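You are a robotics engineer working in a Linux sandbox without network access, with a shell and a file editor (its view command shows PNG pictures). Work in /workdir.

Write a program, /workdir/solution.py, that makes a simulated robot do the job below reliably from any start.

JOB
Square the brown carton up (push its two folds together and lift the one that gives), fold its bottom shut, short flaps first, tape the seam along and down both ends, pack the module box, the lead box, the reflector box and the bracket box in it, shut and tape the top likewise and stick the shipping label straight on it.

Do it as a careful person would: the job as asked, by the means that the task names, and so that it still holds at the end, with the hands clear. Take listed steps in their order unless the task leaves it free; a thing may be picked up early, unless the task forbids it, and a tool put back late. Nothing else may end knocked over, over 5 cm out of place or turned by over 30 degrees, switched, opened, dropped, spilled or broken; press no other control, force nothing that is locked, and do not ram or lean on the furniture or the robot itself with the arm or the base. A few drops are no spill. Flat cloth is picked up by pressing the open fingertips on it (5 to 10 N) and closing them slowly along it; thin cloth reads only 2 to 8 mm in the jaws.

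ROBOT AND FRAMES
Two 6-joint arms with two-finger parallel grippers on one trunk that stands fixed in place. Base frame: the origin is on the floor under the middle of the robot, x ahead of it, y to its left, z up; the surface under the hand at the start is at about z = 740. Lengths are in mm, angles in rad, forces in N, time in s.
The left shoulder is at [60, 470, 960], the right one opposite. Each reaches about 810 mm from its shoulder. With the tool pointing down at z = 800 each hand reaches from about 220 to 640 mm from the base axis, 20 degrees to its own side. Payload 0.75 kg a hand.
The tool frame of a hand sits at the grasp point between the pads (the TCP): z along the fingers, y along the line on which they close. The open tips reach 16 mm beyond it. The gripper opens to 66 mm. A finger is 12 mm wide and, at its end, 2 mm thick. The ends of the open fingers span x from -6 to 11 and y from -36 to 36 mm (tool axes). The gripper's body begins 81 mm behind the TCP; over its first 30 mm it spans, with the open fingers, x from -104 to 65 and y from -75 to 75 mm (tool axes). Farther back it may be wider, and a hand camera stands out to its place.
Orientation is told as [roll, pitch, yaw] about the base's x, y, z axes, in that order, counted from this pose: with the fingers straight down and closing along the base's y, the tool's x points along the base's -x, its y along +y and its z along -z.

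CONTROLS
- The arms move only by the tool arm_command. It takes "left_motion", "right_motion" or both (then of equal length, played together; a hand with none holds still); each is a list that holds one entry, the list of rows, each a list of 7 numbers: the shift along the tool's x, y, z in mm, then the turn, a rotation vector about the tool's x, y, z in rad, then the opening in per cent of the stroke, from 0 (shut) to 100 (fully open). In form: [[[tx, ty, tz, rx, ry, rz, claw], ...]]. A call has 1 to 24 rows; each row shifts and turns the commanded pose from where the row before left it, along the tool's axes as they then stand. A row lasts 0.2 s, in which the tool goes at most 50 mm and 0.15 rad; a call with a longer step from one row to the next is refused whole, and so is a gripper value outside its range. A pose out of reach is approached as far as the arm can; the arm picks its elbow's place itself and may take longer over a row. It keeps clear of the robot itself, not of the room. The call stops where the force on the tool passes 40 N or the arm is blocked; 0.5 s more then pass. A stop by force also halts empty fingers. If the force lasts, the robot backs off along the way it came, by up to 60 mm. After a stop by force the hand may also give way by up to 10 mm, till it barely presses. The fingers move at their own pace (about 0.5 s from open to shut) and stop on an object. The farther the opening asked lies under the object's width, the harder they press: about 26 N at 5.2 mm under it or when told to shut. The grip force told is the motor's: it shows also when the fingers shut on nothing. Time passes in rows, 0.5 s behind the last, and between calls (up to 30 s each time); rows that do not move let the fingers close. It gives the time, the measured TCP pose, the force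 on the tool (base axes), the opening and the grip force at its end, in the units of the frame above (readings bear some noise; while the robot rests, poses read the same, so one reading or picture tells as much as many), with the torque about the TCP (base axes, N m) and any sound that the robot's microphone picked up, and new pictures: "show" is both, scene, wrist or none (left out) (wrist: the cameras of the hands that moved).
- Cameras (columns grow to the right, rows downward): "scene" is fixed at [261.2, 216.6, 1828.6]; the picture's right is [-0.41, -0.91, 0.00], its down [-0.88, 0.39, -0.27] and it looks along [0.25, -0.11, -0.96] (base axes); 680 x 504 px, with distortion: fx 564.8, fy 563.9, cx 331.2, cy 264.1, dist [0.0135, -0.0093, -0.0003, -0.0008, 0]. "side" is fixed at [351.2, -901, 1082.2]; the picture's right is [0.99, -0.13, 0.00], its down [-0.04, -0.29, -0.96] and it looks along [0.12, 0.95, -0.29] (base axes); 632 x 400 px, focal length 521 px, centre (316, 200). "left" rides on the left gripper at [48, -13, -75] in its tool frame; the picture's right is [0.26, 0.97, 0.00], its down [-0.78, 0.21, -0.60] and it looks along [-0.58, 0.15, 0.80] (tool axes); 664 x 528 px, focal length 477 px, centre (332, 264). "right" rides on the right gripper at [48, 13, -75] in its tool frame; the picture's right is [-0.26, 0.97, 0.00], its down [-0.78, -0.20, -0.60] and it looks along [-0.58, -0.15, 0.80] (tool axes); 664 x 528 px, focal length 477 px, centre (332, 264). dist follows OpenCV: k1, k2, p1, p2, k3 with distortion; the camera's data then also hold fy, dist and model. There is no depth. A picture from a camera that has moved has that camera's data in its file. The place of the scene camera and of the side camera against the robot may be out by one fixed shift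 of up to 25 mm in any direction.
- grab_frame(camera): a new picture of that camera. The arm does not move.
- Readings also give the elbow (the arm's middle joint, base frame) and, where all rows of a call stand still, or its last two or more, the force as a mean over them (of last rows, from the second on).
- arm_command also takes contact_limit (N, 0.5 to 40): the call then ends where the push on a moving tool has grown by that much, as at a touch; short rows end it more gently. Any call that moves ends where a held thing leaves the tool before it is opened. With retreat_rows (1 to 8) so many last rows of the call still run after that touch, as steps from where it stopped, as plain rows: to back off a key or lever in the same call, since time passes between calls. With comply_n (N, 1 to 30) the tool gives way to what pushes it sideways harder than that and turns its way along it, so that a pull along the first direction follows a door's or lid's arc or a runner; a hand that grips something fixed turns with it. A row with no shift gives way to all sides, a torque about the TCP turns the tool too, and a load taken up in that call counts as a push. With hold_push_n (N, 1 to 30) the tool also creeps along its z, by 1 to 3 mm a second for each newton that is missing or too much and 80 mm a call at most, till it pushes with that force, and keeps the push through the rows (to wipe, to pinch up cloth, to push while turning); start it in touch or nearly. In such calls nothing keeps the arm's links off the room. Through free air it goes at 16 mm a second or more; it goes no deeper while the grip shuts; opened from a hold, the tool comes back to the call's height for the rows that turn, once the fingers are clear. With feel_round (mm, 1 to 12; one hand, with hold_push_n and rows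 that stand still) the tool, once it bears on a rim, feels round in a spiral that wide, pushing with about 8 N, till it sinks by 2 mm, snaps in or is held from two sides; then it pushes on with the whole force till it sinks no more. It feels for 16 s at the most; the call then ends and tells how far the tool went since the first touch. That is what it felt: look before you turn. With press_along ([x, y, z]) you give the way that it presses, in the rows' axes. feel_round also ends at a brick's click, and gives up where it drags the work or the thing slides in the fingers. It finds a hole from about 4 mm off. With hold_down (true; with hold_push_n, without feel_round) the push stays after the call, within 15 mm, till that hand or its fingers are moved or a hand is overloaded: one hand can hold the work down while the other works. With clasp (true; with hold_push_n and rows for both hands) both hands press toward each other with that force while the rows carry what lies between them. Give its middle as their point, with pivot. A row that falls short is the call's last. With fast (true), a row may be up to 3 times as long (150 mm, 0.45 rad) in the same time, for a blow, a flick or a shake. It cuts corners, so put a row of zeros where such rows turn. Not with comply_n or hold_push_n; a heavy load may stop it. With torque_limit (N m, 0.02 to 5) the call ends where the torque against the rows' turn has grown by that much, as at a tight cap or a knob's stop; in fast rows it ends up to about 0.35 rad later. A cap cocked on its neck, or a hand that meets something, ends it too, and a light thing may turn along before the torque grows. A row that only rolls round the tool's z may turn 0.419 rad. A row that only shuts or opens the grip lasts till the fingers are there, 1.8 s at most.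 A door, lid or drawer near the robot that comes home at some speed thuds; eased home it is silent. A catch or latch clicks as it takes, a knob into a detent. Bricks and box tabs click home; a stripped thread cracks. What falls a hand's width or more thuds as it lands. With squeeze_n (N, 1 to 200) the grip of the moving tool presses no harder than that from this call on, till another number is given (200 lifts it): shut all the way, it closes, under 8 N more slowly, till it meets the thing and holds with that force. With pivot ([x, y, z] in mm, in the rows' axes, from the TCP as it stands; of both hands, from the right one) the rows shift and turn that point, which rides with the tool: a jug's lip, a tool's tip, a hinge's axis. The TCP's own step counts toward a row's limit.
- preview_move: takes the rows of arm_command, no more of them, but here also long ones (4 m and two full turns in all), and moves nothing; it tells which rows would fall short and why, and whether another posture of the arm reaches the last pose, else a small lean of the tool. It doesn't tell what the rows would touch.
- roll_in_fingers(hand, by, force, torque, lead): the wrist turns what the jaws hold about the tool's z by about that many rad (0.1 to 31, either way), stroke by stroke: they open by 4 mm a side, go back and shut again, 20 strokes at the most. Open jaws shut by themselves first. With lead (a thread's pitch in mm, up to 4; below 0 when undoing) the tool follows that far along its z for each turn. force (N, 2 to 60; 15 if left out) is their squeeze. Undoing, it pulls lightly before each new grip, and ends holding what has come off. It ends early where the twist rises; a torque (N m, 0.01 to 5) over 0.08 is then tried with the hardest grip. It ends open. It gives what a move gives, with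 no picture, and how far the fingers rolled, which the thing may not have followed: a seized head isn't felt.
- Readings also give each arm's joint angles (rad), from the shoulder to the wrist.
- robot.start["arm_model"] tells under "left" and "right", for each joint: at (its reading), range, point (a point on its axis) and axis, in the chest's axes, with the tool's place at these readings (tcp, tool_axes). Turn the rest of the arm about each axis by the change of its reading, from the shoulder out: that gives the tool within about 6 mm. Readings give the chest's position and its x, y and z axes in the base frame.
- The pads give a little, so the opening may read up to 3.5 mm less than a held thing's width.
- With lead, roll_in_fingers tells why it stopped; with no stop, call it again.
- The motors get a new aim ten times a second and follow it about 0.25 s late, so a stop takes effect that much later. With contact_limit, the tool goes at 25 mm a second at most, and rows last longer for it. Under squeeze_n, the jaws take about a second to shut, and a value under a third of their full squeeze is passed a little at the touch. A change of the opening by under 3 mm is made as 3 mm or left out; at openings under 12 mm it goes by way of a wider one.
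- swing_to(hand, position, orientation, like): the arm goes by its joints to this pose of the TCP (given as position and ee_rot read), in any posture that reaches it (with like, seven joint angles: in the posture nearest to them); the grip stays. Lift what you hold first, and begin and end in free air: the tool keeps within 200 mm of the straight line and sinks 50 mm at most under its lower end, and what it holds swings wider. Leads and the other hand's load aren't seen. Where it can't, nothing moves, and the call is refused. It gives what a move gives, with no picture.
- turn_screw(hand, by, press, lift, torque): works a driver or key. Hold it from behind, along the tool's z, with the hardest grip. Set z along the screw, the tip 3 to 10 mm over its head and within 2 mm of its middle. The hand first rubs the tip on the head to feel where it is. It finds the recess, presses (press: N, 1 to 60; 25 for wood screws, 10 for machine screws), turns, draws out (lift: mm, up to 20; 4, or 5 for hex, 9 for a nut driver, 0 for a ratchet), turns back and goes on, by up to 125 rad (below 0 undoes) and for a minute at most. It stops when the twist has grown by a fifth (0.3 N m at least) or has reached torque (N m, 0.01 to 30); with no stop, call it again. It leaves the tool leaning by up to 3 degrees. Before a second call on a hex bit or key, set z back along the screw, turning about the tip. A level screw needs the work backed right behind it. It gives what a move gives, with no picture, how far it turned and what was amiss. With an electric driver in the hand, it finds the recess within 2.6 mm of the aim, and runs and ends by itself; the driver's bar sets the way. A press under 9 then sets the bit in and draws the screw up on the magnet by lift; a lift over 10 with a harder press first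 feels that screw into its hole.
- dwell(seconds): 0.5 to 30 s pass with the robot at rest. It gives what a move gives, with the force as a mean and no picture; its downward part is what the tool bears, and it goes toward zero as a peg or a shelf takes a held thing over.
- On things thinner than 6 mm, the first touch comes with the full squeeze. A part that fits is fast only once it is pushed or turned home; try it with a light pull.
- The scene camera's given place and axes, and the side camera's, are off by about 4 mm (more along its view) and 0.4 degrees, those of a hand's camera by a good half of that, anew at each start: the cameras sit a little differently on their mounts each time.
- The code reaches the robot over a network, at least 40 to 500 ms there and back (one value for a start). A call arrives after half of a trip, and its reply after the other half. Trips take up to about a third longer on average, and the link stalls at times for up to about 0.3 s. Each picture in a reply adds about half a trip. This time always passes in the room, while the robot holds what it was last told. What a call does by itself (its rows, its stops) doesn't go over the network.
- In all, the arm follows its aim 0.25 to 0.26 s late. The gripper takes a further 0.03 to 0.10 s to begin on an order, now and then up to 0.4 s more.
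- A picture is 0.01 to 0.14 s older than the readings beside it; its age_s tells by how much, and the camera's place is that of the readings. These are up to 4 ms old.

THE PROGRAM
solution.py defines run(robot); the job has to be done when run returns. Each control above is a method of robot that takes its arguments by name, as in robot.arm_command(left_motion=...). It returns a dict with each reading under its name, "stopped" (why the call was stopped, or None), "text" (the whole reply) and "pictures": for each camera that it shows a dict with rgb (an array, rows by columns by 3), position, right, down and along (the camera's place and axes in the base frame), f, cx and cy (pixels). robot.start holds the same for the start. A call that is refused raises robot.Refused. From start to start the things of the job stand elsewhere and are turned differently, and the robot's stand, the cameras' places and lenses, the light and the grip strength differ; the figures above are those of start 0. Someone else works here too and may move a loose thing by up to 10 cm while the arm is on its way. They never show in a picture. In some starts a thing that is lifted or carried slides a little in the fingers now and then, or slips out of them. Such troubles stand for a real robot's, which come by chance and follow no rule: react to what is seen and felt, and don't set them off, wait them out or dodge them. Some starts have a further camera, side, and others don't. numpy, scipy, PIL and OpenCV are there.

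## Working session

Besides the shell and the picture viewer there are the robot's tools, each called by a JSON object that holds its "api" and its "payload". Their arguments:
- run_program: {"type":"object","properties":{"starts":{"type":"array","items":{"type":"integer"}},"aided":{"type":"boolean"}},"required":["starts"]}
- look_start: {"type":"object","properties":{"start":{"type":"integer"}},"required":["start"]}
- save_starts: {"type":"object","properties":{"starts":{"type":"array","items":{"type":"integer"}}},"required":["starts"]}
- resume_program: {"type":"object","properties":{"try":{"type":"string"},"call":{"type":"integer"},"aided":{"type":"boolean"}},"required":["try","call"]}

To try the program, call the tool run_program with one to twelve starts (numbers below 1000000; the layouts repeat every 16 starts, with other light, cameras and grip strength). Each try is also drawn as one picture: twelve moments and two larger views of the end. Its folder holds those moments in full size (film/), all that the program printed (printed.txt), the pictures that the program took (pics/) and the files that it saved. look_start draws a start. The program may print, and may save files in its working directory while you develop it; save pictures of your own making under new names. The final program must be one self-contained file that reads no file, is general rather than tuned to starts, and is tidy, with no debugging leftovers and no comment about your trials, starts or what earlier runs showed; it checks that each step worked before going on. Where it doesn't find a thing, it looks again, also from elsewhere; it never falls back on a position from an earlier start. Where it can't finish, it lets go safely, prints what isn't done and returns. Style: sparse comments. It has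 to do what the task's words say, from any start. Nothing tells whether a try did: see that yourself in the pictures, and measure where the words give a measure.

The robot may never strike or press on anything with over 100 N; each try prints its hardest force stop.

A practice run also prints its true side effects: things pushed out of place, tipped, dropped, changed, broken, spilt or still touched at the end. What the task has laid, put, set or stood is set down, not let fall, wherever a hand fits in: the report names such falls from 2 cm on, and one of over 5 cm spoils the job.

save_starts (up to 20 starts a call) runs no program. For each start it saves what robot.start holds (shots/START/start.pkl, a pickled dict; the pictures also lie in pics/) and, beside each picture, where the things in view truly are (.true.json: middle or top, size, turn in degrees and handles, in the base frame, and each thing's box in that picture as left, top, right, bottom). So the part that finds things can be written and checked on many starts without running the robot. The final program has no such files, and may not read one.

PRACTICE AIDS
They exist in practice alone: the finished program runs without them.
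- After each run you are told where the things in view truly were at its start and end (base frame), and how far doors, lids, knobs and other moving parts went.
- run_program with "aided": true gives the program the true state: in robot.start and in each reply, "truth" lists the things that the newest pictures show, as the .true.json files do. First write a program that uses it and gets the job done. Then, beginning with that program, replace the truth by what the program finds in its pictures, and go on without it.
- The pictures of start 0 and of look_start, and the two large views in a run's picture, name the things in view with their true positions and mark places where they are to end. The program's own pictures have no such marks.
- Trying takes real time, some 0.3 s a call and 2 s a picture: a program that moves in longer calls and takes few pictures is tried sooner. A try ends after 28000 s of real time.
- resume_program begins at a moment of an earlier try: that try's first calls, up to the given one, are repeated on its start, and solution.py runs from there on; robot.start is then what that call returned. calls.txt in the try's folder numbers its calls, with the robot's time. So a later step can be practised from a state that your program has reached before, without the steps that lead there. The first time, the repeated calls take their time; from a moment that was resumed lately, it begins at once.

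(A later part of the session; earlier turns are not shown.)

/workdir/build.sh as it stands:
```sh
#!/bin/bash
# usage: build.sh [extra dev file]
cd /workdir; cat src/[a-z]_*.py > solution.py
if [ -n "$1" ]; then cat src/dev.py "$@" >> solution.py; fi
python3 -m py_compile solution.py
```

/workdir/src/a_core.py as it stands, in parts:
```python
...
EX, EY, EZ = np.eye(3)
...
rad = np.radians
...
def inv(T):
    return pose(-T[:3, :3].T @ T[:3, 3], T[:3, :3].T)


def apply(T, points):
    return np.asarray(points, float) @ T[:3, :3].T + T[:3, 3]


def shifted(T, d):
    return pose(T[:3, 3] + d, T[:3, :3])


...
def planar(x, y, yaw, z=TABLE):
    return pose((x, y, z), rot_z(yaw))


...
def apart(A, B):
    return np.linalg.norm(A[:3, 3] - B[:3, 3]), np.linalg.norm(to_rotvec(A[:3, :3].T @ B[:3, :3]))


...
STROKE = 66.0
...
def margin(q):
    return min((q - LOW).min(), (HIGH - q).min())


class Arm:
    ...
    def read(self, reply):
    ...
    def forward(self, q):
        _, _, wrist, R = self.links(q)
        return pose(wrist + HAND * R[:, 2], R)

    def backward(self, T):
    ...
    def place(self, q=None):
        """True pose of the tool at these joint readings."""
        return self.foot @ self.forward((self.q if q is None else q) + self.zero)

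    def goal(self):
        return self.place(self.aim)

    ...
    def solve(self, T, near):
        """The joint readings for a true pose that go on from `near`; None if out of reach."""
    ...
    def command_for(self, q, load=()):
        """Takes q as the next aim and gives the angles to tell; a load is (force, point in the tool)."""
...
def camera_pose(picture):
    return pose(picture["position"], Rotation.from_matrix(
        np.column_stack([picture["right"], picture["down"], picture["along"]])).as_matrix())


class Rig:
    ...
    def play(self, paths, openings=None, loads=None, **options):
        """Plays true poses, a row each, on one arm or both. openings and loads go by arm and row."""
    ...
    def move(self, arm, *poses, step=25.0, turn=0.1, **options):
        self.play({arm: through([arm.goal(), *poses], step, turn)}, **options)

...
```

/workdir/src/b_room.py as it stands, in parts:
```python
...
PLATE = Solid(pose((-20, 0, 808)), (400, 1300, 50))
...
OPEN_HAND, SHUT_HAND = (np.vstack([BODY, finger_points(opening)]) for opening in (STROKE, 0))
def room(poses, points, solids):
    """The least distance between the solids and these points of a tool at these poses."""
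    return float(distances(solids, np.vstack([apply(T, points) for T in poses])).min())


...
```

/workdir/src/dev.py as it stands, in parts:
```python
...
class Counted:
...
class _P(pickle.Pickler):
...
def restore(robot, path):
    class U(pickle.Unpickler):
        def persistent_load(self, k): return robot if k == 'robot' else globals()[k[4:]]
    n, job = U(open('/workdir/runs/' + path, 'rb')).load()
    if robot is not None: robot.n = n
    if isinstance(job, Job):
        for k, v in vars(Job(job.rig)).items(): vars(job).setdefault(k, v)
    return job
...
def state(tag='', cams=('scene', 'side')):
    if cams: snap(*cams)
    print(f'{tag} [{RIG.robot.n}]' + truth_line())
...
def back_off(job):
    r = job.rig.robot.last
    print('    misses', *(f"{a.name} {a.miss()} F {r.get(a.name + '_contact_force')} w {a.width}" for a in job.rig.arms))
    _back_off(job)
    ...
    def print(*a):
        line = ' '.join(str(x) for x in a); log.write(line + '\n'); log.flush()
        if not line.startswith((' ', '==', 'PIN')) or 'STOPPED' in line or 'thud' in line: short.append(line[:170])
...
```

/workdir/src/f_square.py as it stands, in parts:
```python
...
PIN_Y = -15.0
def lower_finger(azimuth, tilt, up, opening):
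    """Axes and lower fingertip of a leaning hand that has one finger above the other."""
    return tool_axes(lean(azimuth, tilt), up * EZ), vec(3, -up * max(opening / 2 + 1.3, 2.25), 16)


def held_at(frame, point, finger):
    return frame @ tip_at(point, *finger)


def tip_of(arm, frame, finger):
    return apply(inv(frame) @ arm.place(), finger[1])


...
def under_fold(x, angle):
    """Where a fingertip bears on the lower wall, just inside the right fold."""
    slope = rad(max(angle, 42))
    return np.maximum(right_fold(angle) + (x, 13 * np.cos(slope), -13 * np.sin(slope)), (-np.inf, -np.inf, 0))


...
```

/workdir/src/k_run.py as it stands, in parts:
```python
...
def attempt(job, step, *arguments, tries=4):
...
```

```bash
cd /workdir && for d in runs/135_*; do echo $d; grep PIN $d/log.txt | cut -c5-; grep "   lift" $d/log.txt | tail -5 | sed 's/.*L/L/' | tr '\n' ' '; echo; grep "survey" $d/log.txt | tail -5 | cut -c1-60; done
```

```text
runs/135_start112
-1.8 -125.3 [-124.8  -17.3    3. ]

  survey [74] [408.  80.] az 25 lying th 2 short 0 long 0
  survey [149] [470.  80.] az -0 lying th 47 short 0 long 0
  survey [175] [417.  26.] az -91 177 th 55 short 0 long 0
  survey [184] [417.  26.] az -91 177 th 55 short 0 long 0
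  survey [217] [401.  30.] az 68 177 th 90 short 0 long 0
runs/135_start117
-1.8 -125.3 [-125.4  -17.1    2.8]

  survey [149] [461. 170.] az -0 lying th 45 short 0 long 0
  survey [166] [417. 118.] az -92 177 th 54 short 0 long 0
  survey [167] [417. 118.] az -92 177 th 54 short 0 long 0
  survey [190] [410.  94.] az 65 177 th 86 short 0 long 0
  survey [213] [399.  91.] az 69 177 th 91 short 0 long 0
runs/135_start143
-1.8 -125.3 [-123.8  -16.2    2.4]

  survey [59] [441.  56.] az -2 lying th 2 short 0 long 0
  survey [134] [469.  84.] az -6 lying th 47 short 0 long 0
  survey [159] [422.  31.] az -92 177 th 52 short 0 long 0
  survey [168] [422.  31.] az -92 177 th 52 short 0 long 0
  survey [191] [390.  31.] az 64 177 th 89 short 0 long 0
runs/135_start151
-1.8 -125.3 [-124.6  -17.2    3.1]

  survey [59] [389.   7.] az 15 lying th 2 short 0 long 0
  survey [133] [478.  39.] az -11 lying th 44 short 0 long 0
  survey [149] [427.  -7.] az -92 177 th 45 short 0 long 0
  survey [150] [427.  -7.] az -92 177 th 45 short 0 long 0
  survey [174] [399.   1.] az 68 177 th 89 short 0 long 0
runs/135_start153
-1.8 -125.3 [-123.5  -15.9    2.7]

  survey [59] [425.  44.] az -10 lying th 2 short 0 long 0
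  survey [135] [468.  74.] az 0 lying th 45 short 0 long 0
  survey [152] [416.  25.] az -91 177 th 53 short 0 long 0
  survey [153] [416.  25.] az -91 177 th 53 short 0 long 0
  survey [177] [401.  28.] az 69 177 th 90 short 0 long 0
runs/135_start165
-1.8 -125.3 [-124.6  -16.6    2.6]

  survey [79] [392. 155.] az 4 lying th 2 short 0 long 0
  survey [153] [463. 168.] az -0 lying th 45 short 0 long 0
  survey [170] [414. 118.] az -91 177 th 55 short 0 long 0
  survey [171] [414. 118.] az -91 177 th 55 short 0 long 0
  survey [194] [399.  91.] az 69 177 th 88 short 0 long 0
```

```bash
cd /workdir && cat > tmp/q.py <<'E'
exec(open('tmp/lib.py').read())
job = restore(None, '135_start165/ck_01_take_stock.pkl')
arm = job.rig.left
for p in ('131_start165/pics/151_left.png', '132_start165/pics/176_left.png', '133_start165/pics/178_left.png', '134_start165/pics/180_left.png'):
    pic = json.load(open('runs/' + p[:-4] + '.json'))
    T = camera_pose(pic) @ inv(arm.mount)
    for q in arm.backward(T):
        if margin(q) > 0:
            P = arm.place(q)
            print(p, np.degrees(q), 'tilt', np.degrees(np.arccos(-P[2, 2])).round(1), [apply(P, (3, s * 2.25, 16)).round(2) for s in (1, -1)])
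E
python3 tmp/q.py
```

```text
131_start165/pics/151_left.png [ 62.4  31.  117.9 -63.6  29.6  27.6] tilt 30.0 [array([341.8, 156.7, 742.9]), array([337.9, 156.7, 740.7])]
131_start165/pics/151_left.png [  62.4   31.   117.9  116.4  -29.6 -152.4] tilt 29.2 [array([339.1, 150.1, 741.3]), array([335.2, 150. , 739.1])]
132_start165/pics/176_left.png [ 69.2  36.1 121.2 -90.   41.5  59. ] tilt 46.0 [array([342.3, 158.2, 741.3]), array([339.1, 158.2, 738. ])]
132_start165/pics/176_left.png [  69.2   36.1  121.2   90.   -41.5 -121. ] tilt 44.4 [array([338. , 154.2, 736.8]), array([334.8, 154.2, 733.7])]
133_start165/pics/178_left.png [ 69.2  36.1 121.2 -90.   41.5  59. ] tilt 46.1 [array([342.2, 158. , 741.3]), array([339.1, 158. , 738.1])]
133_start165/pics/178_left.png [  69.2   36.1  121.2   90.   -41.5 -121. ] tilt 44.5 [array([338. , 154. , 736.8]), array([334.8, 154. , 733.7])]
134_start165/pics/180_left.png [ 69.2  36.1 121.3 -90.1  41.5  59. ] tilt 46.1 [array([342.1, 158.2, 741.4]), array([339. , 158.2, 738.1])]
134_start165/pics/180_left.png [  69.2   36.1  121.3   89.9  -41.5 -121. ] tilt 44.4 [array([337.8, 154.2, 736.9]), array([334.6, 154.2, 733.7])]
```

```bash
cd /workdir && cat > tmp/x7.py <<'E'
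def run(robot):
    global RIG
    robot = Counted(robot)
    job = restore(robot, '135_start165/ck_01_take_stock.pkl'); rig = RIG = job.rig
    job.pin_deeper = 1.2
    left, right = rig.arms
    for arm in rig.arms: arm.read(robot.start); arm.trim = np.zeros(6)
    left.claw, right.claw = 0.0, 100.0
    job.places['lead box'] = planar(450, 605, rad(66), job.places['lead box'][2, 3])
    F = planar(463, 172, 0); job.carton.place = F
    pin_table, table, pinned, short = -2.0, -0.5, -123.5, 0
    def nearest(arm, options, at): return min(options, key=lambda f: apart(held_at(F, at, f), arm.place())[1])
    flat = nearest(left, [lower_finger(a, 47, u, 0) for a in (0, -10) for u in (1, -1)], (0, 0, 0))
    finger = nearest(right, [lower_finger(a, t, u, STROKE) for a in (90, 75, 60) for t in (42, 36) for u in (1, -1)], (0, 0, 0))
    print('tips', tip_of(left, F, flat), tip_of(right, F, finger), under_fold(-105, 24))
    x = -105
    left.load = [(11 * EZ, flat[1])]; left.aim = left.q.copy()
    T = held_at(F, (pinned + 1, PIN_Y, pin_table + 2), flat)
    left.way = np.zeros(6); left.told = left.forward(left.command_for(left.solve(T, left.q)))
    right.aim = right.q.copy()
    for a in (18, 21, 24): right.told = right.forward(right.command_for(right.solve(held_at(F, under_fold(x, a) + (0, 0, table), finger), right.q)))
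    def lift(*angles):
        rig.play({right: [held_at(F, under_fold(x, a) + (0, 0, table), finger) for a in angles]})
    lift(*range(22, 1, -2))
    rig.move(right, held_at(F, (x, -268, table + 2), finger), held_at(F, (x, -268, 70), finger), step=8)
    state('lowered')
    left.load = []
    rig.move(left, shifted(left.goal(), 8 * EZ), step=4)
    state('lifted')
    back = np.clip(room([shifted(left.told, 40 * EZ)], OPEN_HAND, [PLATE]) - 6, 14, 28)
    rig.move(left, *(shifted(left.goal(), F[:3, :3] @ d) for d in ((-14, 0, 6), (-back, 0, 30), (-back, 0, 120))), step=12)
    state('unpinned')
    back_off(job)
    for step in (open_flat, stand_up, make_square):
        attempt(job, step)
    state('end')
E
./build.sh tmp/x7.py
```

```text
(no output)
```

{"api": "resume_program", "payload": {"try": "129_start165", "call": 146, "aided": true}}

```text
start 165: the program ran to its end; ended at 354 s after 119 calls; force stops 0; side effects: none; picture: runs/136_start165/film.png
truly, at the start (base frame, mm): brown carton middle [397.0, 156.0, 742.0], turned -86.0 degrees; module box middle [350.0, 440.0, 758.0], turned -79.0 degrees; brown carton inside top [352.0, 153.0, 818.0], turned -86.0 degrees; lead box middle [591.0, 152.0, 755.0], turned 21.0 degrees; reflector box middle [460.0, 347.0, 751.0], turned 139.0 degrees; bracket box middle [334.0, -355.0, 756.0], turned 131.0 degrees; shipping label middle [569.0, 412.0, 815.0], turned -98.0 degrees; brown carton back bottom flap middle [318.0, 1.0, 751.0], turned to 0.0 degrees (shut 90.0, open 0.0); brown carton back wall middle [407.0, 7.0, 751.0], turned to 178.0 degrees (shut 90.0, open 0.0); brown carton front bottom flap middle [308.0, 151.0, 742.0], turned to 0.0 degrees (shut 90.0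, open 0.0); brown carton left bottom flap middle [310.0, 186.0, 748.0], turned to 0.0 degrees (shut 90.0, open 0.0); brown carton back top flap middle [495.0, 13.0, 751.0], turned to 0.0 degrees (shut 90.0, open 0.0); brown carton left wall middle [395.0, 191.0, 748.0], turned to 2.0 degrees (shut 90.0, open 0.0); brown carton front top flap middle [485.0, 162.0, 742.0], turned to 0.0 degrees (shut 90.0, open 0.0); brown carton left top flap middle [479.0, 197.0, 748.0], turned to 0.0 degrees (shut 90.0, open 0.0); red tape gun middle [492.0, -162.0, 769.0], turned 10.0 degrees
truly, at the end (base frame, mm): brown carton middle [331.0, 122.0, 866.0], turned -111.0 degrees; module box middle [350.0, 440.0, 758.0], turned -79.0 degrees; brown carton inside top [402.0, 94.0, 911.0], turned -111.0 degrees; lead box middle [453.0, 606.0, 755.0], turned 66.0 degrees; reflector box middle [460.0, 347.0, 751.0], turned 139.0 degrees; bracket box middle [334.0, -355.0, 756.0], turned 131.0 degrees; shipping label middle [569.0, 412.0, 815.0], turned -98.0 degrees
truly, parts that move: brown carton back bottom flap turns from 90 (shut) to 0 (open) degrees: 0 at the start, -7.7 to 0 on the way, -0.4 at the end; brown carton back wall turns from 90 (shut) to 0 (open) degrees: 178 at the start, 56.4 to 178 on the way, 91.9 at the end; brown carton front bottom flap turns from 90 (shut) to 0 (open) degrees: 0 at the start, -2.3 to 0 on the way, -0.1 at the end; brown carton left bottom flap turns from 90 (shut) to 0 (open) degrees: 0 at the start, 0 to 0 on the way, 0 at the end; brown carton back top flap turns from 90 (shut) to 0 (open) degrees: 0 at the start, -0.2 to 0.1 on the way, -0.2 at the end; brown carton left wall turns from 90 (shut) to 0 (open) degrees: 2 at the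 start, 2 to 123.6 on the way, 88.1 at the end; brown carton front top flap turns from 90 (shut) to 0 (open) degrees: 0 at the start, 0 to 1.4 on the way, 1.2 at the end; brown carton left top flap turns from 90 (shut) to 0 (open) degrees: 0 at the start, 0 to 0 on the way, 0 at the end
tips [-123.7  -13.3   -2.4] [-101.7 -242.1   50.9] [-105.  -237.4   52.3]
lowered [61] | true [471.  96. 751.] az 90 axis [100   0  -2] th 5 
lifted [64] | true [471.  96. 749.] az 90 axis [100   0   0] th 4 
unpinned [67] | true [471.  96. 749.] az 90 axis [100   0   0] th 4 
    misses left [ -0.3   2.7 -16.4] F [-1.1, 1.1, -5.5] w 0.0 right [ 4.4 -0.2  5.1] F [0.8, 1.3, -3.7] w 66.0
  survey [75] [468. 170.] az -0 lying th 3 short 0 long 0 | true [([472.0, 171.0, 742.0], -90.0, 0)]
  survey [76] [468. 170.] az 0 lying th 2 short 0 long 0 | true [([472.0, 171.0, 742.0], -90.0, 0)]
  glance [88] | true [471.  96. 749.] az 90 axis [100  -1   0] th 4 
  survey [133] [468. 169.] az -1 lying th 45 short 0 long 0 | true [([473.0, 171.0, 742.0], -90.0, 0)]
  glance [140] | true [472. 117. 795.] az 90 axis [100  -1   0] th 44 
  survey [150] [416. 117.] az -92 177 th 55 short 0 long 0 | true [([356.0, 163.0, 866.0], -92.0, 90)]
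  survey [151] [416. 117.] az -92 177 th 55 short 0 long 0 | true [([356.0, 163.0, 866.0], -92.0, 90)]
  glance [158] | true [418. 118. 866.] az 88 axis [   0    0 -100] th 56 
  survey [174] [399.  91.] az 69 177 th 89 short 0 long 0 | true [([331.0, 122.0, 866.0], -111.0, 90)]
end [176] | true [([331.0, 122.0, 866.0], -111.0, 90)]
```

```bash
cd /workdir && ./build.sh && diff old/solution_0325.py solution.py; cp -r src old/src_0432; cp solution.py old/solution_0432.py
```

```text
1200a1201
>         self.pin_deeper = 0.0
1809c1810
< def pin_flap(rig, F, finger, table):
---
> def pin_flap(rig, F, finger, table, deeper):
1812c1813
<     for x in (-123.5, -122, -125, -120.5):
---
>     for x in vec(-123.5, -122, -125, -120.5) + deeper:
1839c1840
<     pinned = pin_flap(rig, F, steep, pin_table)
---
>     pinned = pin_flap(rig, F, steep, pin_table, job.pin_deeper)
1869c1870,1872
<     if not (seen and seen.angle > 17 and np.all(np.abs(apply(inv(F), seen.place[:3, 3])) < (14, 8, 1))):
---
>     on_flap = tip_of(left, F, flat)[2] - pin_table > 1.2
>     job.pin_deeper += 1.2 * (not on_flap)
>     if not (on_flap and seen and seen.angle > 17 and np.all(np.abs(apply(inv(F), seen.place[:3, 3])) < (14, 8, 1))):
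1873c1876
<         raise Failed("the fold has not given")
---
>         raise Failed("the fold has not given" if on_flap else "the fingertips have slid off the lower flap")
```

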